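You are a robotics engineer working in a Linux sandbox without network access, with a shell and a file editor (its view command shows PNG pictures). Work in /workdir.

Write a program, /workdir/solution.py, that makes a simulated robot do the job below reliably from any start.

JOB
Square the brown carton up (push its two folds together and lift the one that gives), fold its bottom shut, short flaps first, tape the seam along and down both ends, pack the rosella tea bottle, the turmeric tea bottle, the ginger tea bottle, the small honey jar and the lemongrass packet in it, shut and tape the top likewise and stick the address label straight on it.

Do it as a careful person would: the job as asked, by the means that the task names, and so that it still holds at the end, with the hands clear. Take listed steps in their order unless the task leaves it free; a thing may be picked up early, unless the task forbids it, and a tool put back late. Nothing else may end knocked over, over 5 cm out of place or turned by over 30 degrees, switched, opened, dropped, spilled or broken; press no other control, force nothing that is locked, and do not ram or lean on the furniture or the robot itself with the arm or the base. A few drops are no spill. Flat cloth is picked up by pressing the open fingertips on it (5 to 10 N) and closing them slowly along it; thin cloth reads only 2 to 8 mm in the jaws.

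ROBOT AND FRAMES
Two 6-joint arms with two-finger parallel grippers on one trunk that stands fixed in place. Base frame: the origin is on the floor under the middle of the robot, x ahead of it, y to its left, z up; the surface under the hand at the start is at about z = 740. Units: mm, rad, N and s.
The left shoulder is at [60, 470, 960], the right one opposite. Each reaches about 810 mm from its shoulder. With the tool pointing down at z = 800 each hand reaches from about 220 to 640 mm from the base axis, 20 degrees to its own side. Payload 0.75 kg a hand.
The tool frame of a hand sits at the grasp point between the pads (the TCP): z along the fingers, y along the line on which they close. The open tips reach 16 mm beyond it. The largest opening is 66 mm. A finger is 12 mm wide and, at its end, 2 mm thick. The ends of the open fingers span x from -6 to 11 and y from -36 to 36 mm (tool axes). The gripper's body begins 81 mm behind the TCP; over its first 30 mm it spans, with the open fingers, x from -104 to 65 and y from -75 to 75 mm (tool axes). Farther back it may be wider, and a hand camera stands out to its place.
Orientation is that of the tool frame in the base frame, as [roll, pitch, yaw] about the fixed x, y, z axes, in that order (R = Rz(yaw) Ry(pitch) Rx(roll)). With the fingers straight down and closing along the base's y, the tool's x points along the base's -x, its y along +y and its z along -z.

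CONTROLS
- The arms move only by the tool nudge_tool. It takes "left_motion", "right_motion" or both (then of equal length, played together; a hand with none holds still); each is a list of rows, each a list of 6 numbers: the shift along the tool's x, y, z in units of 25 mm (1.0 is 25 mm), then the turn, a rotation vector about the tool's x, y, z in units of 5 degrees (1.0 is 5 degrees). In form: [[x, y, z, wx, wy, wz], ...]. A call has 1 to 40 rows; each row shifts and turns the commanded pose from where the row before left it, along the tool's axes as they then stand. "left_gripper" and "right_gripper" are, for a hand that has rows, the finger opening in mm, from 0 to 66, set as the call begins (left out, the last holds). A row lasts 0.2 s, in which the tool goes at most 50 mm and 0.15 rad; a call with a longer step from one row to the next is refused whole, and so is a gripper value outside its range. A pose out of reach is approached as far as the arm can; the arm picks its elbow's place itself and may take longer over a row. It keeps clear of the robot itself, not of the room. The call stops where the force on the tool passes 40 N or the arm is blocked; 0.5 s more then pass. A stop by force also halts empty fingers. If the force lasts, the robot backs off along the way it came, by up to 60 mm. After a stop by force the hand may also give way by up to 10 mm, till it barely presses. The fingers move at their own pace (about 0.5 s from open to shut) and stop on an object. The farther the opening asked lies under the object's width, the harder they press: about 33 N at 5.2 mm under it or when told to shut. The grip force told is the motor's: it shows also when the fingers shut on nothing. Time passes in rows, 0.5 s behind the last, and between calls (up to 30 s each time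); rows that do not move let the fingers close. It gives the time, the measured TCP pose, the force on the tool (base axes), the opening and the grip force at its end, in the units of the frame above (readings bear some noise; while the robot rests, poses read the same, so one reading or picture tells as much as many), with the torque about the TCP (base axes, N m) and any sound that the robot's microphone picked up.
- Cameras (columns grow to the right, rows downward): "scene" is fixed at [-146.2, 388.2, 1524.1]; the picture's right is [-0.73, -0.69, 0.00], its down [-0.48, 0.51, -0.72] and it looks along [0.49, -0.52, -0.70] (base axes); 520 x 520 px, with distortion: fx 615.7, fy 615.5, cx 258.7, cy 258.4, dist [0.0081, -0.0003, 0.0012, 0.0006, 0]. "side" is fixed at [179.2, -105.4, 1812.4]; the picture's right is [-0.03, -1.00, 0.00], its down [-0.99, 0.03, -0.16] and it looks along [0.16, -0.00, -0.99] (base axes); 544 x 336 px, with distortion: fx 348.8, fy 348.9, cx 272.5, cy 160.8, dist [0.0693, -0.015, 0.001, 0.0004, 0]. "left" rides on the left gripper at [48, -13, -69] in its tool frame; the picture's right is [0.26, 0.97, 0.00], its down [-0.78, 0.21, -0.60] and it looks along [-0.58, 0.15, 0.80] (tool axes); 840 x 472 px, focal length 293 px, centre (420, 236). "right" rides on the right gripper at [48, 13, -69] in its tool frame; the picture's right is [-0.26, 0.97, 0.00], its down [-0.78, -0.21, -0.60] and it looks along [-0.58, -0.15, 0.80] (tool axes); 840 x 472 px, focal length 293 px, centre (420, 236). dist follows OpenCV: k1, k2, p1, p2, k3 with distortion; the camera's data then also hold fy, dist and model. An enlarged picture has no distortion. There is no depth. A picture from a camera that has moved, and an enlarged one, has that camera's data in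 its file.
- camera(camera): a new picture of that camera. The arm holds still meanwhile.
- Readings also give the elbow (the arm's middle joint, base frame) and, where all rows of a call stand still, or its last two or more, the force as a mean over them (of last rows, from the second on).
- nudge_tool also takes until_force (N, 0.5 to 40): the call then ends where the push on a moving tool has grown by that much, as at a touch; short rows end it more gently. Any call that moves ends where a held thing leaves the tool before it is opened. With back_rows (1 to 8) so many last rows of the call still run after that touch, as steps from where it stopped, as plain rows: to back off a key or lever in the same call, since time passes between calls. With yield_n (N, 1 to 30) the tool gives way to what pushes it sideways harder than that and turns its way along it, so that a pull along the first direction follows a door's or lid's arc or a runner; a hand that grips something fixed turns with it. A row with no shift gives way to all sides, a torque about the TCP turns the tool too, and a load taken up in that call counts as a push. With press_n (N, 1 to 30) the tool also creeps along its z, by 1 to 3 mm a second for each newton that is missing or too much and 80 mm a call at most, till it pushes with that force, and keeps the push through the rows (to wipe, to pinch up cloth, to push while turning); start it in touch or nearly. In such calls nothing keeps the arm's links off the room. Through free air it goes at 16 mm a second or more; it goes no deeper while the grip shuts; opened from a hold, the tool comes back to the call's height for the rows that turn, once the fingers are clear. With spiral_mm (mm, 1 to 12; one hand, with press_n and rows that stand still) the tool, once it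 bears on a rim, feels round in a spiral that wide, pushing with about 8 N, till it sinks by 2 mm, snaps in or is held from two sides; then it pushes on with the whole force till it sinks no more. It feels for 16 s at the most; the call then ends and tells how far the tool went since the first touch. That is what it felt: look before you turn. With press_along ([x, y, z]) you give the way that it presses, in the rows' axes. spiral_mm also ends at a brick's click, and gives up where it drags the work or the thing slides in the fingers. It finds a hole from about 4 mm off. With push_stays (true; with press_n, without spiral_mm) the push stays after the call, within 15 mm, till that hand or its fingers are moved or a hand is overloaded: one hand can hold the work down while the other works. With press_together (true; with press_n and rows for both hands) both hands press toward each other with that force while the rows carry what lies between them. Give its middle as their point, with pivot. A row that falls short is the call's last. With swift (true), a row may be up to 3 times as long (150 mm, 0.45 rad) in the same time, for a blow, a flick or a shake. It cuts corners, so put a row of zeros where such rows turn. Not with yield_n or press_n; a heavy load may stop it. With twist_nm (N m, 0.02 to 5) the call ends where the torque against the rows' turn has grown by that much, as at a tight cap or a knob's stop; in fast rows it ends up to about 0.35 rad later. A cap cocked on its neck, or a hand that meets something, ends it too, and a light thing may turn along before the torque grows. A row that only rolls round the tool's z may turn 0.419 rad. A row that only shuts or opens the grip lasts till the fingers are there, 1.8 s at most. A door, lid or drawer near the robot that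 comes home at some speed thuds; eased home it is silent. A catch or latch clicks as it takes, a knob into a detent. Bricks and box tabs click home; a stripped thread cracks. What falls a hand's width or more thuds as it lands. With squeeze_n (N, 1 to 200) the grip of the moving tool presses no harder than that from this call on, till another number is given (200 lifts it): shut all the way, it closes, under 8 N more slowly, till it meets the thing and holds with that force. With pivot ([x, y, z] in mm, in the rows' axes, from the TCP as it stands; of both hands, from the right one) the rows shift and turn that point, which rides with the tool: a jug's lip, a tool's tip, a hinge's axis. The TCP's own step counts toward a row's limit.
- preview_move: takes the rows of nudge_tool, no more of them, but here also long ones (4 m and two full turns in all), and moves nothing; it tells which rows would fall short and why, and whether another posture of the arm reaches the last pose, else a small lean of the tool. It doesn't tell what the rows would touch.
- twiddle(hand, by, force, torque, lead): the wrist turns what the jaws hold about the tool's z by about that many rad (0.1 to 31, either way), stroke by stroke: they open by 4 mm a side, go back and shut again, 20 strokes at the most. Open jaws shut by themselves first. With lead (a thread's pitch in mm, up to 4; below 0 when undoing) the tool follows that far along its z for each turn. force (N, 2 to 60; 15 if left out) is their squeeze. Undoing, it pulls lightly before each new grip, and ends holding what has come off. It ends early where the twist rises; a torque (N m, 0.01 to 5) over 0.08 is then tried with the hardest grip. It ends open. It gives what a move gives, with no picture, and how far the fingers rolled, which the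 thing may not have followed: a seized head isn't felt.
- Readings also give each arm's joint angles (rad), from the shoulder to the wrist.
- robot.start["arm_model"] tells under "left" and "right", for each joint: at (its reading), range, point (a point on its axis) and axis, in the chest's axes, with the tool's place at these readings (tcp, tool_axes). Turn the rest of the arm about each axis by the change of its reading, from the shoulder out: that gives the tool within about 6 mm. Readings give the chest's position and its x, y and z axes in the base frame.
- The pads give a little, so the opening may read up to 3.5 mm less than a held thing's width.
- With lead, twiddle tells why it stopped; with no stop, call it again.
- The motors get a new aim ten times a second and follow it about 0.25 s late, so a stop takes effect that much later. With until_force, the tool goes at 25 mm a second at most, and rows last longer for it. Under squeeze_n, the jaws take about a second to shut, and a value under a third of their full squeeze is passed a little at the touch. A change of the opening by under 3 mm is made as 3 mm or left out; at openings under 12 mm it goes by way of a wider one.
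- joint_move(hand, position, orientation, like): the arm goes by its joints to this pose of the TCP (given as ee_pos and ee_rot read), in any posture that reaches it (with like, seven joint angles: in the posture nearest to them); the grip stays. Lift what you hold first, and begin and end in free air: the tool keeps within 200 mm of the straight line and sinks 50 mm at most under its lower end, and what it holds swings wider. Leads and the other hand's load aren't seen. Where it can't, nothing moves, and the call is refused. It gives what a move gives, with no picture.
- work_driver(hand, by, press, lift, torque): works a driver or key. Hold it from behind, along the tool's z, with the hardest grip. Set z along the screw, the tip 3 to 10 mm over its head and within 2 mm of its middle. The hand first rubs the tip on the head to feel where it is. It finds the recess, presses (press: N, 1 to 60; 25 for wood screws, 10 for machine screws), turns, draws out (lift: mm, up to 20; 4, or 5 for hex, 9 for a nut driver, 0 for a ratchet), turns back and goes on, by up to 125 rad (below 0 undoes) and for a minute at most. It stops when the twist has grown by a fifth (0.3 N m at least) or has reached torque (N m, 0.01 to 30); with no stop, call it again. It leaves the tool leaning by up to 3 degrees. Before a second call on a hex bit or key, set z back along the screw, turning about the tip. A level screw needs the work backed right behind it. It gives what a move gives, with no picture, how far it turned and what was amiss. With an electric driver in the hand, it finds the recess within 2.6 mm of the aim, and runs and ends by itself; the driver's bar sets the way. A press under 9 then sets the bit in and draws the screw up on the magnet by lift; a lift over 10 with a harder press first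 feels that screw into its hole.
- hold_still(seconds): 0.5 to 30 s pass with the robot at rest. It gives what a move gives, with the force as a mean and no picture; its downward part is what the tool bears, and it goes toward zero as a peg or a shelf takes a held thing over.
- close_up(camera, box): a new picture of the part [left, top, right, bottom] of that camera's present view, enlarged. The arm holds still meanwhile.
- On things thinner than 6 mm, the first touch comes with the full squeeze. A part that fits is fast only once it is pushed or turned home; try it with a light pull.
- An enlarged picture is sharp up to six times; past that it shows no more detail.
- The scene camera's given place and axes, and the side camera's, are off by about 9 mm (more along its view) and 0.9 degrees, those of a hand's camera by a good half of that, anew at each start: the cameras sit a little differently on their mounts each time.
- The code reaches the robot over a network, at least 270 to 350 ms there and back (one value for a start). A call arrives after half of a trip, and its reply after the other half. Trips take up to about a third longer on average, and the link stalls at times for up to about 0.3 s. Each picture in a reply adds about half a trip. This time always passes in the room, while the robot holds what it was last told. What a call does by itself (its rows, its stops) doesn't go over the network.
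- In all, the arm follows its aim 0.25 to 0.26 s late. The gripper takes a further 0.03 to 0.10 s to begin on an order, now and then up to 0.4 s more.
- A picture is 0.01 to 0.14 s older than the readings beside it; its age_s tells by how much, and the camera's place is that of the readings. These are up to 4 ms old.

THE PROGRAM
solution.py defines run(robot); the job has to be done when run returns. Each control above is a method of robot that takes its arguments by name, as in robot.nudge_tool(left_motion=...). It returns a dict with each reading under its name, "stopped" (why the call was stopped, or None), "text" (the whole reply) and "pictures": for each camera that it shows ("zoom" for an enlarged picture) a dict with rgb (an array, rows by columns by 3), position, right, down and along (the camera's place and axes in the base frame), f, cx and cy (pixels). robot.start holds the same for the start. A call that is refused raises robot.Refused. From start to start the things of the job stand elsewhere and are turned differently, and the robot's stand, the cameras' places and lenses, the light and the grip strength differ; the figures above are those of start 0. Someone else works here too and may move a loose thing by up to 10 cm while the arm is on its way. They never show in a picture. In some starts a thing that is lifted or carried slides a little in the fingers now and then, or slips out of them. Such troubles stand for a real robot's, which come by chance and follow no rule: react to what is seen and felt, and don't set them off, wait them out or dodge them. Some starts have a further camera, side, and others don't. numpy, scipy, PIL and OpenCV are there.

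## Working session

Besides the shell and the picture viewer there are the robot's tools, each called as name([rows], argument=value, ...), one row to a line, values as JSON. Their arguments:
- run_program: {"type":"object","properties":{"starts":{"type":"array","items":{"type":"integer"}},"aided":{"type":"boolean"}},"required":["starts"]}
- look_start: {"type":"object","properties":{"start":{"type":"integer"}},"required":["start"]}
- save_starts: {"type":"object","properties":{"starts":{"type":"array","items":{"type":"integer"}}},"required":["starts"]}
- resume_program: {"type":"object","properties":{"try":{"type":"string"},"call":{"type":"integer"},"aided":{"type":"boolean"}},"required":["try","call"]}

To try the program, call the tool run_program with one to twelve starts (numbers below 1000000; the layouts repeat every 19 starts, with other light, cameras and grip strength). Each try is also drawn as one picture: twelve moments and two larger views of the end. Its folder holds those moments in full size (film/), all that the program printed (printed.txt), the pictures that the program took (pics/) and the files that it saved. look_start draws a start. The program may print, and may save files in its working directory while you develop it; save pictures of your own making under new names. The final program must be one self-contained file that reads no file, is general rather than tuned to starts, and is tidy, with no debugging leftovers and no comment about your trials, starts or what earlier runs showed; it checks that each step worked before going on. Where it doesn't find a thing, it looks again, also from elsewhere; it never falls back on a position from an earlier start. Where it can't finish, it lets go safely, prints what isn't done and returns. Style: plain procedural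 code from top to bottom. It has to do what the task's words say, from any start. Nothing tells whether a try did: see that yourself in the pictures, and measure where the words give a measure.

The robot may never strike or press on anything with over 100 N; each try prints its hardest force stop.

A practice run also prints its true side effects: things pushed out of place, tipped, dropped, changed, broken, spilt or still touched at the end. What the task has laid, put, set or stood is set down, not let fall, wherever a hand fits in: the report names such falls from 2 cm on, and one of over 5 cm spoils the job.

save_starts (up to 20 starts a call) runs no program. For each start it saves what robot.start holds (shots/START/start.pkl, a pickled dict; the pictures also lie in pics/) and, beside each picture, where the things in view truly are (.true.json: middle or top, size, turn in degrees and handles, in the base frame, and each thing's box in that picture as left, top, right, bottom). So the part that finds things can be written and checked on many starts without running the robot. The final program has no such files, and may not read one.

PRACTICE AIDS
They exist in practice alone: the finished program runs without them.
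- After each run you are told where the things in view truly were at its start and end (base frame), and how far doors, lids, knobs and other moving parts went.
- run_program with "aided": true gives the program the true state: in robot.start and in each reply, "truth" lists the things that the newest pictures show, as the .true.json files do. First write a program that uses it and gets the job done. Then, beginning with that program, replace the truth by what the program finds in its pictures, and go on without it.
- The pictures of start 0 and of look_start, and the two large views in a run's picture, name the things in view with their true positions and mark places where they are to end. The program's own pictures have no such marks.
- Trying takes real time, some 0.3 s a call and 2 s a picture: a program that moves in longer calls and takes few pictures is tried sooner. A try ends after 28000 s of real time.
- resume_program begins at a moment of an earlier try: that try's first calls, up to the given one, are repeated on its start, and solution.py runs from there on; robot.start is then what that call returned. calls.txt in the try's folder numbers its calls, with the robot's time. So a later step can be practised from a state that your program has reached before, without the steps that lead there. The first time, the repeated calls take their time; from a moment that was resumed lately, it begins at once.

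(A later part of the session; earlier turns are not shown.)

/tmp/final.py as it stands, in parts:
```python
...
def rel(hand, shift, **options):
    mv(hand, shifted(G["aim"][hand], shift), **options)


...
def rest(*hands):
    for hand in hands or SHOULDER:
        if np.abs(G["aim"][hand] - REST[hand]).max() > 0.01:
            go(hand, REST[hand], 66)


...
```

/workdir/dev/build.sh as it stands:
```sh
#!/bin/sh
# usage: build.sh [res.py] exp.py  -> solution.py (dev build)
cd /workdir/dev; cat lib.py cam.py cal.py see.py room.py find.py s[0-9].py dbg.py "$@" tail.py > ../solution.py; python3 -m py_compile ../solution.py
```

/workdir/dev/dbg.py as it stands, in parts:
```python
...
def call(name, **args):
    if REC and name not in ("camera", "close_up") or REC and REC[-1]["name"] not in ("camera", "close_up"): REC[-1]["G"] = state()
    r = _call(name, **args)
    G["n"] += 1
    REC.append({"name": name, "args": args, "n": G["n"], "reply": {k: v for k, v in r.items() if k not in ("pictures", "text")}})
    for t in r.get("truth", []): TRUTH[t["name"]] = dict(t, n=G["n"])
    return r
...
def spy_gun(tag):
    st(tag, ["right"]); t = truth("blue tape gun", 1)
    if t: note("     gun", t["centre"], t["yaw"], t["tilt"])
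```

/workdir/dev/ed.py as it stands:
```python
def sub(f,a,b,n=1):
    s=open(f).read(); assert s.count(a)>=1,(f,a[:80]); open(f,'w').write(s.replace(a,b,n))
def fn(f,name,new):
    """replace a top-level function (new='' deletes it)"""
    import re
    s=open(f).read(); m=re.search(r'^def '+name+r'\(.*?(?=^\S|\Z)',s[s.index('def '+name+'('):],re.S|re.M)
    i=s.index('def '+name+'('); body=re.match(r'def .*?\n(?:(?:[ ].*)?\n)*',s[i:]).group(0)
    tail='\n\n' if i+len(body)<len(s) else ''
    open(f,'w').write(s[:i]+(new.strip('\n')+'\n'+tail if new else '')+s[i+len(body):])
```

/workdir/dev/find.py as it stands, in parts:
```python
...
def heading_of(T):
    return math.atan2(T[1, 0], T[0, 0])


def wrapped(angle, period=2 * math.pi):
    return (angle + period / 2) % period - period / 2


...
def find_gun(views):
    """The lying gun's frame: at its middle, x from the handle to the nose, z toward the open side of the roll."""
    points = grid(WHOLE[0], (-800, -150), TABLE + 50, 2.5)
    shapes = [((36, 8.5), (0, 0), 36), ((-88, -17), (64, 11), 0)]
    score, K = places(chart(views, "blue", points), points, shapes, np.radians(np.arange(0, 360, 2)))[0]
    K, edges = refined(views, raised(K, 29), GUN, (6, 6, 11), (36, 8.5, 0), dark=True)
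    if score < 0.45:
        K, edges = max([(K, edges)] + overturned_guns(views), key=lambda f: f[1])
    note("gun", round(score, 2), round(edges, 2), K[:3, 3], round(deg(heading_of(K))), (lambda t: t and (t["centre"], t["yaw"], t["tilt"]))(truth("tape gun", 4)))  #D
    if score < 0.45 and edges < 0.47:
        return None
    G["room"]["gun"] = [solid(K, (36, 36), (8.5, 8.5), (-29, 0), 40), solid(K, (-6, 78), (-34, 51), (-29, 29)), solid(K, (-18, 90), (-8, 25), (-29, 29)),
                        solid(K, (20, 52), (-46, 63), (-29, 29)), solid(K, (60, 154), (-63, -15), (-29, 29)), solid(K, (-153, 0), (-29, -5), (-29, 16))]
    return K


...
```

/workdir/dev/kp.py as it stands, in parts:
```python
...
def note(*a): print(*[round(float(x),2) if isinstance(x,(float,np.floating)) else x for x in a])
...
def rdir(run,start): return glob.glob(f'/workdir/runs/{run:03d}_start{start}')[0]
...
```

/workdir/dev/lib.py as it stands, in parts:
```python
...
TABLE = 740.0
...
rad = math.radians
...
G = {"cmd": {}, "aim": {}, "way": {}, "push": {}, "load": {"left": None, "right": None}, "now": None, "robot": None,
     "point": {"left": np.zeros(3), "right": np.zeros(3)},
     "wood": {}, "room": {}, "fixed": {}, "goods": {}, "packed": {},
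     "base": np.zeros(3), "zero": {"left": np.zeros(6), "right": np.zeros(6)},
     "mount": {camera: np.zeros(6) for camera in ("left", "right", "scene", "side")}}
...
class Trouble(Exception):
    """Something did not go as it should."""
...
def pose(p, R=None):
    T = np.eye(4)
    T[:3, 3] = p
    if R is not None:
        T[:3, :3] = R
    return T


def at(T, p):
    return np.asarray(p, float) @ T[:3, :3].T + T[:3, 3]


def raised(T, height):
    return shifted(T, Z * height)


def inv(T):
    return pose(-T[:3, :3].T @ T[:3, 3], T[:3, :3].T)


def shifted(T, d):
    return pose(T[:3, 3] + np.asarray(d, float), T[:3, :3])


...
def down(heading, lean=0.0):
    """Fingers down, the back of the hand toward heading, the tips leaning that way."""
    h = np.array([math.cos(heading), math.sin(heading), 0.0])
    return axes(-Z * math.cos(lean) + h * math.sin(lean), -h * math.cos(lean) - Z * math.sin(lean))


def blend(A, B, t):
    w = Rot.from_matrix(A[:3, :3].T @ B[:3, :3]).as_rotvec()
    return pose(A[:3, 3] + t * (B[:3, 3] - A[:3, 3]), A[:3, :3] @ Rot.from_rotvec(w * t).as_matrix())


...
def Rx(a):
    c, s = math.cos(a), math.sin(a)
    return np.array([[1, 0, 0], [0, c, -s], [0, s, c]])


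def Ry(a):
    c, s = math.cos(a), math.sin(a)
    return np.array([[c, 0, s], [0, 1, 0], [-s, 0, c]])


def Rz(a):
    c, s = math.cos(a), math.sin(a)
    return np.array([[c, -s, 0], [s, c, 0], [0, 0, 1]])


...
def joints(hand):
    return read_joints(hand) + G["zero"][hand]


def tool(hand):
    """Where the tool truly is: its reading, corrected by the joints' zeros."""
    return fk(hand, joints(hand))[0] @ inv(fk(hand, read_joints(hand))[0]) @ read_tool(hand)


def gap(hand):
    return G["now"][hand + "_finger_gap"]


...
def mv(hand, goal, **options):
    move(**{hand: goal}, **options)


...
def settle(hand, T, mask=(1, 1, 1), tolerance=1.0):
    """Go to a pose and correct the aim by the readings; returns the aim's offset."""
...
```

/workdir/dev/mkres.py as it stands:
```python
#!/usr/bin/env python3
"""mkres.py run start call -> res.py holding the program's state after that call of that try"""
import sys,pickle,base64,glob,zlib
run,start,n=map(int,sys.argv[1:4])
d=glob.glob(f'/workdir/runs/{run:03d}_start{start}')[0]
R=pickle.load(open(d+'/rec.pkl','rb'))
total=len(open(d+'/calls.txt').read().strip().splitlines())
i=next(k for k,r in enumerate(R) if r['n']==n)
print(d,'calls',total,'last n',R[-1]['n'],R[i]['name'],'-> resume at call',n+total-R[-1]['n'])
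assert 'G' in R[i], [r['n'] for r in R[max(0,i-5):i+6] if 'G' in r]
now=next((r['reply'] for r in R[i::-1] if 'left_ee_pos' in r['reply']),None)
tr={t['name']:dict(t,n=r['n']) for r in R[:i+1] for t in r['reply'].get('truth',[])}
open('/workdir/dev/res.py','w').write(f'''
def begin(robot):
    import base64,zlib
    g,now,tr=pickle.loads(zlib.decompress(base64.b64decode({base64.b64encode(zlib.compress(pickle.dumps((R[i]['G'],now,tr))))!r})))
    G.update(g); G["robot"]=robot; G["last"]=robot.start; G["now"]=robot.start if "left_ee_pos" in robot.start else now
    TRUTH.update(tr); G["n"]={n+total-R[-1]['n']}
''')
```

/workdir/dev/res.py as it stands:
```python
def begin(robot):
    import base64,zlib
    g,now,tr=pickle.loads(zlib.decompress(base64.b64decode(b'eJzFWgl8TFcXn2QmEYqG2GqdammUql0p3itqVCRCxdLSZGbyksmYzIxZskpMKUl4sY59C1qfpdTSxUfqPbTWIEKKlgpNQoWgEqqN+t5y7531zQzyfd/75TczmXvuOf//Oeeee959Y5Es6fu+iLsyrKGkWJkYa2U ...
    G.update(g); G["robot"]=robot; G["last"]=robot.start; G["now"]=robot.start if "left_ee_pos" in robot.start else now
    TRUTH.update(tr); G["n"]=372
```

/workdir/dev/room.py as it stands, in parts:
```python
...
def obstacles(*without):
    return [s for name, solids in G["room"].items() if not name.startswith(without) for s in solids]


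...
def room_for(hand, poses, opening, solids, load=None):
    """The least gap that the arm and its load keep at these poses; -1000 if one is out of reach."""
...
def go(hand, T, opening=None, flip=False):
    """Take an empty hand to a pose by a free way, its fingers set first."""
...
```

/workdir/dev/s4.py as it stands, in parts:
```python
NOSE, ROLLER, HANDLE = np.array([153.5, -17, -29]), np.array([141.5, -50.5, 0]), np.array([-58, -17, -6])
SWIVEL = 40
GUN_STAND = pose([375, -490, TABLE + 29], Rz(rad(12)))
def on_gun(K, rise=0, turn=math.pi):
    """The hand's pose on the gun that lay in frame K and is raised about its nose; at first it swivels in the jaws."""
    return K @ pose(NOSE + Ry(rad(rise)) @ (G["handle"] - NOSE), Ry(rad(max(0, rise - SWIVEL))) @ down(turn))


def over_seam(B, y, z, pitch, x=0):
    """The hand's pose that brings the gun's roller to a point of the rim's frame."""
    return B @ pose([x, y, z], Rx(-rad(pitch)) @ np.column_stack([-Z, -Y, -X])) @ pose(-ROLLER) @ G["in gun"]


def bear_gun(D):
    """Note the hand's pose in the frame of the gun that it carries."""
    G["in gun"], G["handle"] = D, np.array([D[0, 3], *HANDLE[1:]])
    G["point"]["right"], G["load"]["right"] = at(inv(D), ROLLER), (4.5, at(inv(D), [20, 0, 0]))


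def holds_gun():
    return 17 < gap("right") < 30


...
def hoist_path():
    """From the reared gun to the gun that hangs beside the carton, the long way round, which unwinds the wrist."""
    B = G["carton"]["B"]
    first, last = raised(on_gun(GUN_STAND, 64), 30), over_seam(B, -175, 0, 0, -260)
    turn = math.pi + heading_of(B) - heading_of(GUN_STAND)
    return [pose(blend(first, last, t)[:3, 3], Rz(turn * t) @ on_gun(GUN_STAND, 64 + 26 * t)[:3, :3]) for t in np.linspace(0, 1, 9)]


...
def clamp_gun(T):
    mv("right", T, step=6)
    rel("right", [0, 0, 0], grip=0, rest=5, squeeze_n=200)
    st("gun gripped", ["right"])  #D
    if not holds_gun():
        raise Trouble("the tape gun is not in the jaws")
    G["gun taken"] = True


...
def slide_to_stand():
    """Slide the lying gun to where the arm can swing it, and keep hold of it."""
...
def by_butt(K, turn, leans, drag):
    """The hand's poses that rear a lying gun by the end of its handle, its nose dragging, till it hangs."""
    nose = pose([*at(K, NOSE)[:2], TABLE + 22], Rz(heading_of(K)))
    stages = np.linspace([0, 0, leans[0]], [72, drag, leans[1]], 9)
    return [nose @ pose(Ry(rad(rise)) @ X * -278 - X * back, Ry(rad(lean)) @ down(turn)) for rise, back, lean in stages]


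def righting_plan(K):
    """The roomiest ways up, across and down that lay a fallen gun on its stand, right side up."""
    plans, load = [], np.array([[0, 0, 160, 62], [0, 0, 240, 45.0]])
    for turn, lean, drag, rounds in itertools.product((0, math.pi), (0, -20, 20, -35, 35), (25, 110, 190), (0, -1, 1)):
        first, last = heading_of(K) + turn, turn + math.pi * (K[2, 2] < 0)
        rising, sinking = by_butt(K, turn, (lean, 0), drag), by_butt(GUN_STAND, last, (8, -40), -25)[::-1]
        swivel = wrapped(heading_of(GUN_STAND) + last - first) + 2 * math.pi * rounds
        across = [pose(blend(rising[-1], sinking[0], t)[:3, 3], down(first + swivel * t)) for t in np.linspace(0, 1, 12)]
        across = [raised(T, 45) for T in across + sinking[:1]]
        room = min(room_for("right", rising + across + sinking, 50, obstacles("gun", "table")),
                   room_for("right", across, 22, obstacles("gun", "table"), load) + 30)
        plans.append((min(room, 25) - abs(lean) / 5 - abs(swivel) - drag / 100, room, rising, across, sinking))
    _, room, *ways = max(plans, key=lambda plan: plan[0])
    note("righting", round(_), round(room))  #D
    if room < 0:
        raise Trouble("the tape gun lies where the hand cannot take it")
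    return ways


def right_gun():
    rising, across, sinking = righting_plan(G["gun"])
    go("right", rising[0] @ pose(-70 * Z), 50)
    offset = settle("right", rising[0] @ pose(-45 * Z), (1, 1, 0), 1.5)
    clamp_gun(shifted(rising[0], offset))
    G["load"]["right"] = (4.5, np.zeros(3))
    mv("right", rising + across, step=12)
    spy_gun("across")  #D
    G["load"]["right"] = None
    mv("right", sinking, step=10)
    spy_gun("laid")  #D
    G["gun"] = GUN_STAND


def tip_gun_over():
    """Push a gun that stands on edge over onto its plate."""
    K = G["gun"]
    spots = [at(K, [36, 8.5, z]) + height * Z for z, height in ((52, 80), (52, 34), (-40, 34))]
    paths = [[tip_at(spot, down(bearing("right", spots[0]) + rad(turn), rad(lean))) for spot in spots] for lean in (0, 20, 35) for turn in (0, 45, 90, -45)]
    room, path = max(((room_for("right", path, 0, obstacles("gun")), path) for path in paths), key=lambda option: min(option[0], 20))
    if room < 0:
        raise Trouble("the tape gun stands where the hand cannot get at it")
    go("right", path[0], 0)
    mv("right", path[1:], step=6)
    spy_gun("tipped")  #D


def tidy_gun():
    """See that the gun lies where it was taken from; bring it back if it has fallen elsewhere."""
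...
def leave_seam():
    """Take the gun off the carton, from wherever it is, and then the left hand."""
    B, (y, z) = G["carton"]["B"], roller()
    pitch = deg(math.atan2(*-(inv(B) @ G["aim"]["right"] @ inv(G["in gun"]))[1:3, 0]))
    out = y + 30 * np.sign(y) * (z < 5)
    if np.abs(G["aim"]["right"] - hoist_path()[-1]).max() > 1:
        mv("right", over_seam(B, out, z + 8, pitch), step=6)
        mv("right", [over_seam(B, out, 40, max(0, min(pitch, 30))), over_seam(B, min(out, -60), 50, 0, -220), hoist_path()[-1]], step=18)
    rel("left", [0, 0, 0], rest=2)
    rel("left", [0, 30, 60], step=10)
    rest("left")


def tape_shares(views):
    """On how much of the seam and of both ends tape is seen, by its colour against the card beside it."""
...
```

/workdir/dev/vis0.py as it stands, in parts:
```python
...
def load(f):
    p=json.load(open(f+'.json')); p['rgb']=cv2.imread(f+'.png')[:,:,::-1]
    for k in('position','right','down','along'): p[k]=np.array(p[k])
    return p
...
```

```bash
cd /workdir/runs/099_start109; grep -v "^handle\|^gun gripped" log.txt | sed 's/array//; s/  */ /g' | cut -c1-130
```

```text
gun 0.74 0.73 [ 394.4 -652. 769. ] 13 (([ 394.8, -655.5, 769. ]), 13.2, 0)
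gun 0.78 0.77 [ 379.6 -471.1 769. ] 9 (([ 380.2, -473.6, 769. ]), 9.2, 0)
DROPPED #411 t=826 |r [ 457 -484 1019] e=[1 3 5] F=[10 2 0] g=25.3
 gun [ 467.3 -486.3 880. ] 24.2 82
gun 0.79 0.74 [ 368.5 -613.7 769. ] -3 (([ 367.7, -617.6, 769. ]), -2.8, 0)
gun 0.79 0.77 [ 378.7 -470.7 769. ] 9 (([ 378.2, -473.6, 769. ]), 8.2, 0)
DROPPED #449 t=902 |r [ 458 -487 995] e=[1 1 3] F=[10 2 -2] g=24.3
 gun [ 467.2 -475.3 882. ] 23.2 72
gun 0.83 0.71 [ 341.4 -606.7 769. ] -31 (([ 340.7, -609.7, 769. ]), -30.8, 0)
righting 17 28
TROUBLE a move was stopped (stopped in row 8 (right hand): the force on the tool passed its limit at 46 N (the readings are from a
gun 0.83 0.71 [ 342.3 -606.8 769. ] -31 (([ 340.7, -610.7, 769. ]), -30.8, 0)
righting 17 22
TROUBLE a move was stopped (stopped in row 25 (right hand): the held thing left the tool; the commanded pose is now the measured o
gun 0.84 0.66 [ 331.3 -619.6 769. ] -30 (([ 330.7, -622.7, 769. ]), -29.8, 0)
righting 10 18
TROUBLE a move was stopped (stopped in row 8 (right hand): the force on the tool passed its limit at 46 N (the readings are from a
gun 0.84 0.66 [ 332.9 -620.3 769. ] -29 (([ 330.7, -623.7, 769. ]), -29.8, 0)
righting 11 19
TROUBLE a move was stopped (stopped in row 8 (right hand): the force on the tool passed its limit at 47 N (the readings are from a
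gun 0.83 0.67 [ 333.9 -620.6 769. ] -28 (([ 331.7, -623.7, 769. ]), -29.8, 0)
righting 12 20
across #517 t=1033 |r [ 468 -488 1071] e=[-1 0 0] F=[ 8 -1 -2] g=22.1
 gun [ 507.2 -464.2 946. ] 11.2 74
laid #519 t=1044 |r [ 258 -532 765] e=[2 0 3] F=[-6 0 20] g=21.8
 gun [ 368.3 -494.6 773. ] 11.2 6
gun 0.79 0.77 [ 365.9 -492.6 769. ] 12 (([ 366.3, -494.6, 769. ]), 12.2, 0)
DROPPED #540 t=1084 |r [ 457 -484 1017] e=[1 2 2] F=[11 3 -1] g=24.6
 gun [ 469.2 -471.3 880. ] 40.2 75
gun 0.73 0.76 [ 445.1 -622.3 769. ] 40 (([ 445.7, -625.4, 769. ]), 40.2, 0)
gun 0.79 0.76 [ 379.2 -470.1 769. ] 9 (([ 379.2, -472.6, 769. ]), 9.2, 0)
DROPPED #578 t=1164 |r [ 455 -483 1064] e=[0 0 6] F=[6 2 1] g=25.0
 gun [ 335.6 -602.7 767. ] 96.2 176
overturned [0.57, 0.24, 0.33, 0.21, 0.38, 0.3] [ 336.9 -599.6 767. ]
gun 0.31 0.57 [ 336.9 -599.6 767. ] 96 (([ 335.6, -602.7, 767. ]), 96.2, 176)
righting 23 29
across #592 t=1202 |r [ 468 -488 1071] e=[-1 0 0] F=[ 8 -1 -2] g=21.8
 gun [ 504.2 -464.2 940. ] 11.2 71
laid #594 t=1213 |r [ 258 -532 765] e=[1 1 3] F=[-5 1 25] g=21.8
 gun [ 373.3 -492.6 773. ] 11.2 6
gun 0.79 0.77 [ 371.6 -491. 769. ] 12 (([ 372.3, -493.6, 769. ]), 11.2, 0)
DROPPED #614 t=1257 |r [ 451 -474 1152] e=[0 2 6] F=[-5 3 -4] g=25.0
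 gun [ 546.3 -503. 769. ] 101.2 0
gun 0.82 0.74 [ 544.7 -501.1 769. ] 102 (([ 546.3, -503. , 769. ]), 101.2, 0)
righting 23 29
across #629 t=1294 |r [ 468 -488 1073] e=[-1 -1 1] F=[ 7 0 -2] g=21.8
 gun [ 501.2 -465.2 942. ] 11.2 82
laid #631 t=1304 |r [ 257 -532 764] e=[0 0 2] F=[-4 0 1] g=21.8
 gun [ 376.3 -492.6 769. ] 11.2 0
gun 0.79 0.77 [ 376. -490. 769.] 11 (([ 376.3, -492.6, 769. ]), 11.2, 0)
DROPPED #651 t=1344 |r [ 456 -484 1042] e=[0 0 5] F=[8 1 2] g=25.0
 gun [ 550.7 -624. 769. ] 49.2 0
gun 0.72 0.76 [ 548.8 -620.4 769. ] 49 (([ 550.7, -624. , 769. ]), 49.2, 0)
gun 0.79 0.77 [ 378.2 -472.1 769. ] 9 (([ 378.2, -474.6, 769. ]), 9.2, 0)
DROPPED #689 t=1424 |r [ 458 -487 996] e=[0 1 4] F=[10 2 0] g=25.6
 gun [ 470.2 -458.3 885. ] 39.2 69
overturned [0.35, 0.37, 0.64, 0.39, 0.47, 0.35] [ 329.5 -574.3 789.5]
gun 0.41 0.64 [ 329.5 -574.3 789.5] 30 (([ 329.6, -577.7, 789. ]), 31.2, 90)
tipped #700 t=1448 |r [ 385 -588 844] e=[0 3 1] F=[-6 3 3] g=0.0
 gun [ 353.7 -630.6 789. ] 10.2 90
gun 0.64 0.46 [ 351.9 -633.2 769. ] -13 (([ 349.8, -655.7, 789. ]), 3.2, 90)
TROUBLE the tape gun is not where it was
gun 0.64 0.45 [ 353.5 -634.2 769. ] -13 (([ 350.8, -656.7, 789. ]), 3.2, 90)
TROUBLE the tape gun is not where it was
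gun 0.63 0.45 [ 353.5 -634.5 769. ] -13 (([ 351.8, -656.7, 789. ]), 3.2, 90)
TROUBLE the tape gun is not where it was
gun 0.64 0.46 [ 353.3 -634. 769. ] -13 (([ 352.8, -657.7, 789. ]), 3.2, 90)
TROUBLE the tape gun is not where it was
gun 0.65 0.45 [ 353.7 -634.4 769. ] -12 (([ 353.8, -657.6, 789. ]), 3.2, 90)
TROUBLE the tape gun is not where it was
CRASH ['raise Trouble("the tape gun cannot be put back")', '<run_path>.Trouble: the tape gun cannot be put back'] None
END 769 1563 MB 258
```

```bash
cd /workdir/dev; cat > t28.py <<'E'
exec(open('/workdir/dev/kp.py').read())
R=pickle.load(open(rdir(99,109)+'/rec.pkl','rb'))
for i,r in enumerate(R):
    if r['reply'].get('stopped') and 455<r['n']<520:
        for j in (i-1,i):
            G.update(next(x['G'] for x in R[j::-1] if 'G' in x)); G['now']=R[j]['reply']; T=tool('right')
            print(R[j]['n'],T[:3,3].round(),T[:3,2],T[:3,0],joints('right'),G['now']['right_contact_force'],G['now']['right_moment'],G['now']['right_finger_gap'])
        print('   ',r['reply']['stopped'][:330])
E
python3 t28.py
```

```text
460 [ 249. -572.  798.] [-0.49  0.29 -0.82] [-0.71  0.42  0.57] [-0.51  0.38  2.19  0.01  1.17  0.01] [1.3, -0.6, 3.2] [0.0, 0.17, 0.1] 49.9
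461 [ 237. -566.  770.] [-0.45  0.27 -0.85] [-0.73  0.43  0.53] [-0.51  0.42  2.27  0.02  1.01  0.01] [-0.9, 0.4, 3.1] [-0.38, -0.64, 0.06] 49.9
    stopped in row 8 (right hand): the force on the tool passed its limit at 46 N (the readings are from after the stop); the commanded pose is now the measured one
474 [ 228. -558.  761.] [-0.29  0.17 -0.94] [-0.81  0.48  0.34] [-0.5   0.3   2.46  0.02  0.73  0.02] [0.3, -0.8, 5.3] [0.21, 0.02, -0.07] 21.8
475 [ 307. -606.  988.] [-0.07  0.04 -1.  ] [-0.86  0.51  0.09] [-0.5  -0.17  2.    0.    1.39  0.03] [-0.1, -0.8, -0.5] [0.03, -0.11, -0.01] 0.0
    stopped in row 25 (right hand): the held thing left the tool; the commanded pose is now the measured one
487 [ 237. -584.  800.] [-0.49  0.28 -0.82] [-0.71  0.42  0.57] [-0.56  0.37  2.21 -0.02  1.17 -0.01] [4.6, -3.1, -4.1] [0.03, 0.16, 0.09] 49.9
488 [ 226. -578.  769.] [-0.45  0.27 -0.85] [-0.74  0.42  0.53] [-0.56  0.41  2.29 -0.02  1.   -0.03] [-1.6, 1.3, 3.1] [-0.34, -0.73, 0.05] 49.9
    stopped in row 8 (right hand): the force on the tool passed its limit at 46 N (the readings are from after the stop); the commanded pose is now the measured one
500 [ 238. -588.  799.] [-0.5   0.27 -0.82] [-0.72  0.4   0.57] [-0.56  0.37  2.2  -0.03  1.17 -0.03] [4.5, -2.5, -4.9] [0.05, 0.04, -0.01] 49.9
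501 [ 226. -582.  770.] [-0.46  0.26 -0.85] [-0.75  0.39  0.53] [-0.56  0.42  2.28 -0.03  1.01 -0.05] [-1.4, 1.2, 3.4] [-0.33, -0.64, 0.03] 49.9
    stopped in row 8 (right hand): the force on the tool passed its limit at 47 N (the readings are from after the stop); the commanded pose is now the measured one
```

```bash
cd /workdir/dev; cat > edit1.py <<'E'
from ed import *
sub('find.py','''    if score < 0.45:
        K, edges = max(''','''    if score < 0.45 or edges < 0.6:
        K, edges = max(''')
fn('s4.py','righting_plan','''def roomiest(plans):
    """Of plans (cost, room, path) for a fallen gun, take the best and close the hand at the start of its path, which is returned."""
    def room(plan):
        return min(plan[1], room_for("right", plan[2], 50, obstacles("gun", "table")), 2 * room_for("right", plan[2][:1], 50, G["room"]["gun"][:-1]))

    best = max(plans, key=lambda plan: min(room(plan), 25) - plan[0])
    note("plan", round(best[0], 1), round(room(best)))  #D
    if room(best) < 0:
        raise Trouble("the tape gun lies where the hand cannot take it")
    T = best[2][0]
    go("right", T @ pose(-70 * Z), 50)
    clamp_gun(shifted(T, settle("right", T @ pose(-45 * Z), (1, 1, 0), 1.5)))
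    return best[2]
''')
fn('s4.py','right_gun','''def right_gun():
    """Hang a fallen gun from the end of its handle and lay it on its stand, right side up."""
    K, plans, load = G["gun"], [], np.array([[0, 0, 160, 32], [0, 0, 240, 15.0]])
    for turn, lean, drag, rounds in itertools.product((0, math.pi), (0, -20, 20, -35, 35), (25, 110, 190), (0, -1, 1)):
        first, last = heading_of(K) + turn, turn + math.pi * (K[2, 2] < 0)
        rising, sinking = by_butt(K, turn, (lean, 0), drag), by_butt(GUN_STAND, last, (8, -40), -25)[::-1]
        swivel = wrapped(heading_of(GUN_STAND) + last - first) + 2 * math.pi * rounds
        across = [pose(blend(rising[-1], sinking[0], t)[:3, 3] + 45 * Z, down(first + swivel * t)) for t in np.linspace(0, 1, 12)]
        path = rising + across + [raised(sinking[0], 45), *sinking[:-1], raised(sinking[-1], 10)]
        plans.append((abs(lean) / 5 + abs(swivel) + drag / 100, room_for("right", across, 22, obstacles("gun", "table"), load), path))
    path = roomiest(plans)
    G["load"]["right"] = (4.5, np.zeros(3))
    mv("right", path[:-9], step=12)
    spy_gun("across")  #D
    G["load"]["right"], G["gun"] = None, GUN_STAND
    mv("right", path[-9:], step=10)
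    spy_gun("laid")  #D
''')
fn('s4.py','tip_gun_over','''def tip_gun_over():
    """Take a gun that stands on edge by its handle and tip it onto its plate."""
    K, plans = G["gun"], []
    (x, y, z), side = at(K, [-80, -17, 0]), -np.sign(K[2, 1])
    edge = pose([x, y, TABLE], Rz(heading_of(K)))
    for turn, lean in itertools.product((0, math.pi), (0, -20, 20, -35, 35)):
        hand = pose([0, 20 * side, z + 6 - TABLE], Ry(rad(lean)) @ down(turn))
        plans.append((abs(lean) / 5, 25, [edge @ pose([0, -20 * side, tilt / 10], Rx(rad(tilt * side))) @ hand for tilt in (0, 14, 28, 42)]))
    mv("right", roomiest(plans), step=6, turn=0.06)
    spy_gun("tipped")  #D
''')
sub('s4.py','def roomiest(plans):','def seize_gun(plans):')
sub('s4.py','path = roomiest(plans)','path = seize_gun(plans)')
sub('s4.py','roomiest(plans), step','seize_gun(plans), step')
E
python3 edit1.py; rm edit1.py; grep -n "roomiest" *.py | head -3; ./mkres.py 99 109 690 || ./mkres.py 99 109 691
cat > e47.py <<'E'


def run(robot):
    begin(robot); G["step"] = 4
    tidy_gun()
    for i, t in ((1, 0.8), (1, 0.5), (2, 0.1), (1, 0.9), (7, 0.5)):
        G["handle"] = HANDLE
        slide_to_stand()
        mv("right", [on_gun(GUN_STAND, rise) for rise in (10, 20, 30, 40, 50, 62)], step=12)
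        bear_gun(pose(HANDLE, Ry(-rad(SWIVEL)) @ down(math.pi))); del G["room"]["gun"]
        path = hoist_path()
        mv("right", path[:i] + [blend(path[i - 1], path[i], t)], step=18)
        with contextlib.suppress(Trouble):
            mv("right", path[i], step=18, grip=25)
        call("hold_still", seconds=1.5); note("DROPPED", G["n"])
        tidy_gun()
E
./build.sh res.py e47.py
```

```text
/workdir/runs/099_start109 calls 769 last n 769 nudge_tool -> resume at call 690
```

resume_program(try="099_start109", call=690, aided=true)

```text
start 109: the program ran to its end; ended at 1585 s after 70 calls; force stops 6, the hardest at 62 N; side effects: none; picture: runs/100_start109/film.png
truly, at the start (base frame, mm): brown carton middle [363.0, -75.0, 742.0], turned -90.0 degrees; rosella tea bottle middle [421.0, 278.0, 795.0], turned 113.0 degrees; brown carton inside top [303.0, -75.0, 818.0], turned -90.0 degrees; turmeric tea bottle middle [247.0, 180.0, 795.0], turned -92.0 degrees; ginger tea bottle middle [251.0, 255.0, 795.0], turned -106.0 degrees; small honey jar middle [316.0, 140.0, 772.0], turned 88.0 degrees; lemongrass packet middle [334.0, 259.0, 770.0], turned 87.0 degrees; address label middle [478.0, 175.0, 815.0], turned -90.0 degrees; brown carton left bottom flap middle [263.0, -40.0, 748.0], turned to 0.0 degrees (shut 90.0, open 0.0); brown carton front bottom flap middle [259.0, -75.0, 742.0], turned to 0.0 degrees (shut 90.0, open 0.0); brown carton left wall middle [363.0, -40.0, 748.0], turned to 2.0 degrees (shut 90.0, open 0.0); brown carton back bottom flap middle [259.0, -225.0, 751.0], turned to 0.0 degrees (shut 90.0, open 0.0); brown carton left top flap middle [463.0, -40.0, 748.0], turned to 0.0 degrees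 (shut 90.0, open 0.0); brown carton back wall middle [363.0, -225.0, 751.0], turned to 178.0 degrees (shut 90.0, open 0.0); brown carton front top flap middle [467.0, -75.0, 742.0], turned to 0.0 degrees (shut 90.0, open 0.0); brown carton right bottom flap middle [263.0, -260.0, 744.0], turned to -0.0 degrees (shut 90.0, open 0.0)
truly, at the end (base frame, mm): brown carton middle [322.0, -230.0, 881.0], turned -23.0 degrees; rosella tea bottle middle [421.0, 278.0, 795.0], turned 113.0 degrees; brown carton inside top [352.0, -159.0, 941.0], turned -23.0 degrees; turmeric tea bottle middle [247.0, 180.0, 795.0], turned -92.0 degrees; ginger tea bottle middle [251.0, 255.0, 795.0], turned -106.0 degrees; small honey jar middle [362.0, 151.0, 772.0], turned 86.0 degrees; lemongrass packet middle [334.0, 259.0, 770.0], turned 87.0 degrees; address label middle [478.0, 175.0, 815.0], turned -90.0 degrees; blue tape gun middle [376.0, -509.0, 769.0], turned 15.0 degrees; brown carton front top flap middle [322.0, -229.0, 778.0], turned to 0.4 degrees (shut 90.0, open 0.0); brown carton right wall middle [458.0, -203.0, 881.0], turned to 87.4 degrees (shut 90.0, open 0.0); brown carton front bottom flap middle [333.0, -204.0, 973.0], turned to 46.4 degrees (shut 90.0, open 0.0); brown carton right top flap middle [458.0, -203.0, 782.0], turned to 0.0 degrees (shut 90.0, open 0.0); brown carton right bottom flap middle [423.0, -187.0, 939.0], turned to 95.9 degrees (shut 90.0, open 0.0); label feeder middle [504.0, 175.0, 777.0], turned -90.0 degrees; brown carton left bottom flap middle [286.0, -133.0, 941.0], turned to 92.7 degrees (shut 90.0, open 0.0)
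truly, parts that move: brown carton left bottom flap turns from 90 (shut) to 0 (open) degrees: 0 at the start, 0 to 92.7 on the way, 92.7 at the end; brown carton front bottom flap turns from 90 (shut) to 0 (open) degrees: 0 at the start, 0 to 46.4 on the way, 46.4 at the end; brown carton left wall turns from 90 (shut) to 0 (open) degrees: 2 at the start, 2 to 87.4 on the way, 87.4 at the end; brown carton back bottom flap turns from 90 (shut) to 0 (open) degrees: 0 at the start, 0 to 46.6 on the way, 46.6 at the end; brown carton left top flap turns from 90 (shut) to 0 (open) degrees: 0 at the start, 0 to 0 on the way, -0 at the end; brown carton back wall turns from 90 (shut) to 0 (open) degrees: 178 at the start, 178 to 178 on the way, 178 at the end; brown carton front top flap turns from 90 (shut) to 0 (open) degrees: 0 at the start, 0 to 0.4 on the way, 0.4 at the end; brown carton right bottom flap turns from 90 (shut) to 0 (open) degrees: -0 at the start, -0 to 95.9 on the way, 95.9 at the end
```

```bash
cd /workdir/runs/100_start109; grep -v "^handle\|^gun gripped" log.txt | sed 's/array//; s/  */ /g' | cut -c1-130
```

```text
gun 0.8 0.76 [ 374.8 -434.1 769. ] -25 (([ 374.1, -435.6, 769. ]), -25.8, 0)
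plan 0.9 26
across #705 t=1464 |r [ 469 -487 1072] e=[0 0 0] F=[ 8 0 -1] g=21.8
 gun [ 498.2 -465.2 941. ] 9.2 84
laid #707 t=1475 |r [ 257 -533 774] e=[0 0 2] F=[-4 0 2] g=18.6
 gun [ 393.3 -492.5 778. ] 9.2 8
gun 0.78 0.77 [ 389.6 -493.7 769. ] 9 (([ 389.3, -496.5, 769. ]), 9.2, 0)
DROPPED 726
gun 0.71 0.73 [ 430.8 -648.9 769. ] 47 (([ 430.8, -652.4, 769. ]), 47.2, 0)
gun 0.78 0.77 [ 379.3 -470.7 769. ] 9 (([ 379.2, -473.6, 769. ]), 8.2, 0)
CRASH ['move(**{hand: goal}, **options)', 'raise Trouble(f"a move was stopped ({stopped})")', '<run_path>.Trouble: a move was stop
END 760 1585 MB 239
```

```bash
cd /workdir/dev; tail -5 ../runs/100_start109/log.txt | cut -c1-600; cat > t28.py <<'E'
exec(open('/workdir/dev/kp.py').read())
R=pickle.load(open(rdir(100,109)+'/rec.pkl','rb'))
for j,r in enumerate(R):
    if (r['n']>756 or 701<r['n']<708) and 'left_ee_pos' in r['reply']:
        G.update(next(x['G'] for x in R[j::-1] if 'G' in x)); G['now']=r['reply']; T=tool('right')
        t=next((t for t in r['reply'].get('truth',[]) if 'gun' in t['name']),None)
        print(r['n'],T[:3,3].round(),G['now']['right_contact_force'],G['now']['right_finger_gap'],t and (at(inv(T),at(G['frame'],t['handles'][0])).round(),t['tilt']),str(r['reply']['stopped'])[:90])
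E
python3 t28.py
```

```text
gun 0.78 0.77 [ 379.3 -470.7  769. ] 9 (array([ 379.2, -473.6,  769. ]), 8.2, 0)
handle 0.97 [-6.2 -1.1]
gun gripped #758 t=1579 |r [ 324 -496  763] e=[-1  0  0] F=[-2  2  3] g=21.8
CRASH ['move(**{hand: goal}, **options)', 'raise Trouble(f"a move was stopped ({stopped})")', '<run_path>.Trouble: a move was stopped (stopped in row 10 (right hand): the held thing left the tool; the commanded pose is now the measured one)'] None
END 760 1585 MB 239
702 [ 255. -397.  762.] [0.7, 1.4, 3.5] 49.9 (array([-32.,  -2.,  -7.]), 0) None
703 [ 255. -397.  761.] [0.6, 0.1, 3.4] 21.8 (array([-32.,  -2.,  -8.]), 0) None
704 [ 422. -473. 1074.] [-6.8, 0.4, -7.4] 21.8 (array([-18.,  -2.,  39.]), 84) None
705 [ 469. -487. 1072.] [8.3, -0.4, -1.4] 21.8 (array([ 5., -2., 45.]), 84) None
706 [ 264. -534.  807.] [0.6, -0.8, 1.8] 18.6 (array([-48.,  -1., -10.]), 14) None
707 [ 257. -533.  774.] [-3.7, 0.3, 1.7] 18.6 (array([-46.,  -1., -21.]), 8) None
757 [ 324. -496.  764.] [1.3, 0.1, 2.9] 59.8 (array([-36.,   3.,  -6.]), 0) None
758 [ 324. -496.  763.] [-1.9, 1.9, 2.6] 21.8 (array([-35.,   1.,  -6.]), 0) None
759 [ 321. -518.  770.] [-3.1, 1.0, -3.3] 21.8 (array([-35.,   2.,  -7.]), 2) None
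760 [ 355. -513.  857.] [2.2, -0.7, 0.4] 0.0 (array([-67.,  24.,  89.]), 0) stopped in row 10 (right hand): the held thing left the tool; the commanded pose is now th
```

```bash
cd /workdir/dev; sed -i 's/X \* -278/X * -263/' s4.py; ./mkres.py 97 109 372
cat > e47.py <<'E'


_tip = tip_gun_over
def tip_gun_over():
    G["tips"] = G.get("tips", 0) + 1; _tip()
def run(robot):
    begin(robot); G["step"] = 4
    tidy_gun()
    for i, t in ((1, 0.8), (2, 0), (1, 0.7), (1, 0.9), (2, 0.05), (1, 0.75), (1, 0.85), (1, 0.6), (2, 0.1), (1, 0.8), (2, 0), (1, 0.95)):
        try:
            G["handle"] = HANDLE
            slide_to_stand()
            mv("right", [on_gun(GUN_STAND, rise) for rise in (10, 20, 30, 40, 50, 62)], step=12)
            bear_gun(pose(HANDLE, Ry(-rad(SWIVEL)) @ down(math.pi))); del G["room"]["gun"]
            path = hoist_path()
            mv("right", path[:i] + [blend(path[i - 1], path[i], t)] * (t > 0), step=18)
            mv("right", path[i], step=18, grip=25)
        except Trouble: pass
        call("hold_still", seconds=1.5); note("DROPPED", G["n"])
        tidy_gun()
        if G.get("tips", 0) > 1: break
E
./build.sh res.py e47.py
```

```text
/workdir/runs/097_start109 calls 396 last n 396 hold_still -> resume at call 372
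```

resume_program(try="097_start109", call=372, aided=true)

```text
start 109: the program ran to its end; ended at 967 s after 116 calls; force stops 0; side effects: order gun is still touched; picture: runs/101_start109/film.png
truly, at the start (base frame, mm): brown carton middle [363.0, -75.0, 742.0], turned -90.0 degrees; rosella tea bottle middle [421.0, 278.0, 795.0], turned 113.0 degrees; brown carton inside top [303.0, -75.0, 818.0], turned -90.0 degrees; turmeric tea bottle middle [247.0, 180.0, 795.0], turned -92.0 degrees; ginger tea bottle middle [251.0, 255.0, 795.0], turned -106.0 degrees; small honey jar middle [316.0, 140.0, 772.0], turned 88.0 degrees; lemongrass packet middle [334.0, 259.0, 770.0], turned 87.0 degrees; address label middle [478.0, 175.0, 815.0], turned -90.0 degrees; brown carton left bottom flap middle [263.0, -40.0, 748.0], turned to 0.0 degrees (shut 90.0, open 0.0); brown carton front bottom flap middle [259.0, -75.0, 742.0], turned to 0.0 degrees (shut 90.0, open 0.0); brown carton left wall middle [363.0, -40.0, 748.0], turned to 2.0 degrees (shut 90.0, open 0.0); brown carton back bottom flap middle [259.0, -225.0, 751.0], turned to 0.0 degrees (shut 90.0, open 0.0); brown carton left top flap middle [463.0, -40.0, 748.0], turned to 0.0 degrees (shut 90.0, open 0.0); brown carton back wall middle [363.0, -225.0, 751.0], turned to 178.0 degrees (shut 90.0, open 0.0); brown carton front top flap middle [467.0, -75.0, 742.0], turned to 0.0 degrees (shut 90.0, open 0.0); brown carton right bottom flap middle [263.0, -260.0, 744.0], turned to -0.0 degrees (shut 90.0, open 0.0)
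truly, at the end (base frame, mm): brown carton middle [322.0, -230.0, 881.0], turned -23.0 degrees; rosella tea bottle middle [421.0, 278.0, 795.0], turned 113.0 degrees; brown carton inside top [352.0, -159.0, 941.0], turned -23.0 degrees; turmeric tea bottle middle [247.0, 180.0, 795.0], turned -92.0 degrees; ginger tea bottle middle [251.0, 255.0, 795.0], turned -106.0 degrees; small honey jar middle [362.0, 151.0, 772.0], turned 86.0 degrees; lemongrass packet middle [334.0, 259.0, 770.0], turned 87.0 degrees; address label middle [478.0, 175.0, 815.0], turned -90.0 degrees; blue tape gun middle [313.0, -561.0, 789.0], turned 28.0 degrees; label feeder middle [504.0, 175.0, 777.0], turned -90.0 degrees; brown carton front top flap middle [322.0, -229.0, 778.0], turned to 0.4 degrees (shut 90.0, open 0.0); brown carton front bottom flap middle [333.0, -204.0, 973.0], turned to 46.4 degrees (shut 90.0, open 0.0)
truly, parts that move: brown carton left bottom flap turns from 90 (shut) to 0 (open) degrees: 0 at the start, 0 to 92.7 on the way, 92.7 at the end; brown carton front bottom flap turns from 90 (shut) to 0 (open) degrees: 0 at the start, 0 to 46.4 on the way, 46.4 at the end; brown carton left wall turns from 90 (shut) to 0 (open) degrees: 2 at the start, 2 to 2 on the way, 2 at the end; brown carton back bottom flap turns from 90 (shut) to 0 (open) degrees: 0 at the start, 0 to 46.6 on the way, 46.6 at the end; brown carton left top flap turns from 90 (shut) to 0 (open) degrees: 0 at the start, 0 to 0 on the way, -0 at the end; brown carton back wall turns from 90 (shut) to 0 (open) degrees: 178 at the start, 178 to 178 on the way, 178 at the end; brown carton front top flap turns from 90 (shut) to 0 (open) degrees: 0 at the start, 0 to 0.4 on the way, 0.4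 at the end; brown carton right bottom flap turns from 90 (shut) to 0 (open) degrees: -0 at the start, -0 to 95.9 on the way, 95.9 at the end
```

```bash
cd /workdir/runs/101_start109; grep -v "^handle\|^gun gripped\|^overt\|^across" log.txt | sed 's/(array.*\]),/ true/; s/  */ /g' | cut -c1-120
```

```text
gun 0.74 0.72 [ 394.4 -651.9 769. ] 13 true 13.2, 0)
gun 0.78 0.77 [ 380. -471.4 769. ] 9 true 8.2, 0)
DROPPED 409
gun 0.39 0.64 [ 320. -562.6 789.5] 31 true 32.2, 90)
plan 0.0 25
TROUBLE the tape gun is not in the jaws
gun 0.39 0.64 [ 319.8 -561.7 789.5] 31 true 31.2, 90)
plan 0.0 25
TROUBLE the tape gun is not in the jaws
gun 0.38 0.63 [ 319.9 -561.2 789.5] 30 true 30.2, 90)
plan 0.0 25
TROUBLE the tape gun is not in the jaws
gun 0.38 0.64 [ 319.4 -560.6 789.5] 30 true 30.2, 90)
plan 0.0 25
TROUBLE the tape gun is not in the jaws
gun 0.38 0.63 [ 319.2 -560.2 789.5] 29 true 30.2, 90)
plan 0.0 25
TROUBLE the tape gun is not in the jaws
gun 0.38 0.63 [ 318.4 -559.5 789.5] 28 true 29.2, 90)
plan 0.0 25
TROUBLE the tape gun is not in the jaws
CRASH ['raise Trouble("the tape gun cannot be put back")', '<run_path>.Trouble: the tape gun cannot be put back'] None
END 488 967 MB 241
```

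```bash
cd /workdir/runs/101_start109; grep "^gun gripped" log.txt | tail -3
```

```text
gun gripped #459 t=914 |r [ 249 -602  786] e=[ 0 -1  0] F=[ 1 -1  6] g=33.9
gun gripped #474 t=941 |r [ 249 -599  786] e=[ 1 -1  0] F=[1 0 0] g=33.9
gun gripped #488 t=967 |r [ 248 -600  787] e=[ 1 -1  1] F=[ 2 -3 10] g=33.9
```

```bash
cd /workdir/dev; cat > edit1.py <<'E'
from ed import *
sub('s4.py','''    if not holds_gun():
        raise Trouble("the tape gun is not in the jaws")''','''    if not 17 < gap("right") < 38:
        raise Trouble("the tape gun is not in the jaws")''')
sub('s4.py','plan[2], 50,','plan[2], 60,')
sub('s4.py','plan[2][:1], 50,','plan[2][:1], 60,')
sub('s4.py','pose(-70 * Z), 50)','pose(-70 * Z), 60)')
E
python3 edit1.py; rm edit1.py; ./build.sh res.py e47.py
```

```text
(no output)
```

resume_program(try="097_start109", call=372, aided=true)

```text
start 109: the program ran to its end; ended at 1156 s after 200 calls; force stops 0; side effects: none; picture: runs/102_start109/film.png
truly, at the start (base frame, mm): brown carton middle [363.0, -75.0, 742.0], turned -90.0 degrees; rosella tea bottle middle [421.0, 278.0, 795.0], turned 113.0 degrees; brown carton inside top [303.0, -75.0, 818.0], turned -90.0 degrees; turmeric tea bottle middle [247.0, 180.0, 795.0], turned -92.0 degrees; ginger tea bottle middle [251.0, 255.0, 795.0], turned -106.0 degrees; small honey jar middle [316.0, 140.0, 772.0], turned 88.0 degrees; lemongrass packet middle [334.0, 259.0, 770.0], turned 87.0 degrees; address label middle [478.0, 175.0, 815.0], turned -90.0 degrees; brown carton left bottom flap middle [263.0, -40.0, 748.0], turned to 0.0 degrees (shut 90.0, open 0.0); brown carton front bottom flap middle [259.0, -75.0, 742.0], turned to 0.0 degrees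 (shut 90.0, open 0.0); brown carton left wall middle [363.0, -40.0, 748.0], turned to 2.0 degrees (shut 90.0, open 0.0); brown carton back bottom flap middle [259.0, -225.0, 751.0], turned to 0.0 degrees (shut 90.0, open 0.0); brown carton left top flap middle [463.0, -40.0, 748.0], turned to 0.0 degrees (shut 90.0, open 0.0); brown carton back wall middle [363.0, -225.0, 751.0], turned to 178.0 degrees (shut 90.0, open 0.0); brown carton front top flap middle [467.0, -75.0, 742.0], turned to 0.0 degrees (shut 90.0, open 0.0); brown carton right bottom flap middle [263.0, -260.0, 744.0], turned to -0.0 degrees (shut 90.0, open 0.0)
truly, at the end (base frame, mm): brown carton middle [322.0, -230.0, 881.0], turned -23.0 degrees; rosella tea bottle middle [421.0, 278.0, 795.0], turned 113.0 degrees; brown carton inside top [352.0, -159.0, 941.0], turned -23.0 degrees; turmeric tea bottle middle [247.0, 180.0, 795.0], turned -92.0 degrees; ginger tea bottle middle [251.0, 255.0, 795.0], turned -106.0 degrees; small honey jar middle [362.0, 151.0, 772.0], turned 86.0 degrees; lemongrass packet middle [334.0, 259.0, 770.0], turned 87.0 degrees; address label middle [478.0, 175.0, 815.0], turned -90.0 degrees; brown carton front bottom flap middle [333.0, -204.0, 973.0], turned to 46.4 degrees (shut 90.0, open 0.0); brown carton right bottom flap middle [423.0, -187.0, 939.0], turned to 95.9 degrees (shut 90.0, open 0.0); blue tape gun middle [374.0, -473.0, 769.0], turned 9.0 degrees; brown carton right wall middle [458.0, -203.0, 881.0], turned to 87.4 degrees (shut 90.0, open 0.0); brown carton back bottom flap middle [377.0, -116.0, 973.0], turned to 46.6 degrees (shut 90.0, open 0.0); brown carton left bottom flap middle [286.0, -133.0, 941.0], turned to 92.7 degrees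 (shut 90.0, open 0.0); brown carton front top flap middle [322.0, -229.0, 778.0], turned to 0.4 degrees (shut 90.0, open 0.0); label feeder middle [504.0, 175.0, 777.0], turned -90.0 degrees
truly, parts that move: brown carton left bottom flap turns from 90 (shut) to 0 (open) degrees: 0 at the start, 0 to 92.7 on the way, 92.7 at the end; brown carton front bottom flap turns from 90 (shut) to 0 (open) degrees: 0 at the start, 0 to 46.4 on the way, 46.4 at the end; brown carton left wall turns from 90 (shut) to 0 (open) degrees: 2 at the start, 2 to 2 on the way, 2 at the end; brown carton back bottom flap turns from 90 (shut) to 0 (open) degrees: 0 at the start, 0 to 46.6 on the way, 46.6 at the end; brown carton left top flap turns from 90 (shut) to 0 (open) degrees: 0 at the start, 0 to 0 on the way, -0 at the end; brown carton back wall turns from 90 (shut) to 0 (open) degrees: 178 at the start, 178 to 178 on the way, 178 at the end; brown carton front top flap turns from 90 (shut) to 0 (open) degrees: 0 at the start, 0 to 0.4 on the way, 0.4 at the end; brown carton right bottom flap turns from 90 (shut) to 0 (open) degrees: -0 at the start, -0 to 95.9 on the way, 95.9 at the end
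```

```bash
cd /workdir/runs/102_start109; grep -v "^handle\|^gun gripped\|^overt\|^across\|^laid\|^tipped\|^     gun" log.txt | sed 's/(array.*\]),/ true/; s/  */ /g' | cut -c1-110
```

```text
gun 0.74 0.72 [ 394.4 -651.9 769. ] 13 true 13.2, 0)
gun 0.78 0.77 [ 380. -471.1 769. ] 9 true 9.2, 0)
DROPPED 410
gun 0.68 0.71 [ 435.9 -668.5 769. ] 46 true 46.2, 0)
gun 0.78 0.77 [ 379.3 -471.7 769. ] 9 true 9.2, 0)
DROPPED 447
gun 0.77 0.76 [ 433.5 -616.9 769. ] 12 true 12.2, 0)
gun 0.79 0.77 [ 379.6 -470.1 769. ] 9 true 9.2, 0)
DROPPED 484
gun 0.43 0.6 [ 328.4 -610.8 789.5] 42 true 43.2, 90)
plan 0.0 25
gun 0.73 0.71 [ 368.8 -654.5 769. ] 11 true 11.2, 0)
gun 0.78 0.77 [ 378. -471.7 769. ] 9 true 9.2, 0)
DROPPED 534
gun 0.41 0.62 [ 345. -534.4 789.5] 27 true 28.2, 90)
plan 0.0 25
gun 0.84 0.78 [ 370.4 -586.4 769. ] -3 true -2.8, 0)
gun 0.79 0.77 [ 379.2 -472.1 769. ] 9 true 9.2, 0)
END 572 1154 MB 249
```

```bash
cd /workdir/dev; cat > edit1.py <<'E'
from ed import *
sub('s4.py','''    if np.abs(G["aim"]["right"] - hoist_path()[-1]).max() > 1:
        mv("right", over_seam(B, out, z + 8, pitch), step=6)
        mv("right", [over_seam(B, out, 40, max(0, min(pitch, 30))), over_seam(B, min(out, -60), 50, 0, -220), hoist_path()[-1]], step=18)
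    rel("left", [0, 0, 0], rest=2)
    rel("left", [0, 30, 60], step=10)
    rest("left")
''','''    try:
        if np.abs(G["aim"]["right"] - hoist_path()[-1]).max() > 1:
            mv("right", over_seam(B, out, z + 8, pitch), step=6)
            mv("right", [over_seam(B, out, 40, max(0, min(pitch, 30))), over_seam(B, min(out, -60), 50, 0, -220), hoist_path()[-1]], step=18)
    finally:
        rel("left", [0, 0, 0], rest=2)
        rel("left", [0, 30, 60], step=10)
        rest("left")
''')
E
python3 edit1.py; rm edit1.py
./build.sh e0.py; (./dry2.py 0 1 2 3 4 5 6 7 8 9 > /tmp/d1.txt 2>&1 &  ./dry2.py 10 11 12 13 14 15 16 17 18 > /tmp/d2.txt 2>&1; wait); cat /tmp/d1.txt /tmp/d2.txt | grep -E "##|TROUB|FAIL|CRASH|DRY|END|Error" | cut -c1-130 | paste -sd' ' | sed 's/##/\n##/g' | cut -c1-330
```

```text
## 0 cpu 25 END 752 1863 MB 110 
## 1 cpu 26 END 785 1951 MB 151 
## 2 cpu 27 END 791 1953 MB 175 
## 3 cpu 28 END 756 1887 MB 175 
## 4 cpu 27 END 776 1929 MB 176 
## 5 cpu 28 END 803 1988 MB 176 
## 6 cpu 25 END 780 1925 MB 176 
## 7 cpu 29 END 774 1938 MB 176 
## 8 cpu 28 END 809 1995 MB 176 
## 9 cpu 25 END 779 1936 MB 176 
## 10 cpu 27 END 776 1935 MB 110 
## 11 cpu 27 END 773 1924 MB 152 
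## 12 cpu 28 END 767 1908 MB 174 
## 13 cpu 28 END 805 1992 MB 175 
## 14 cpu 27 END 760 1892 MB 175 
## 15 cpu 28 END 816 2022 MB 176 
## 16 cpu 28 END 763 1896 MB 176 
## 17 cpu 24 END 775 1936 MB 176 
## 18 cpu 27 END 778 1932 MB 176
```

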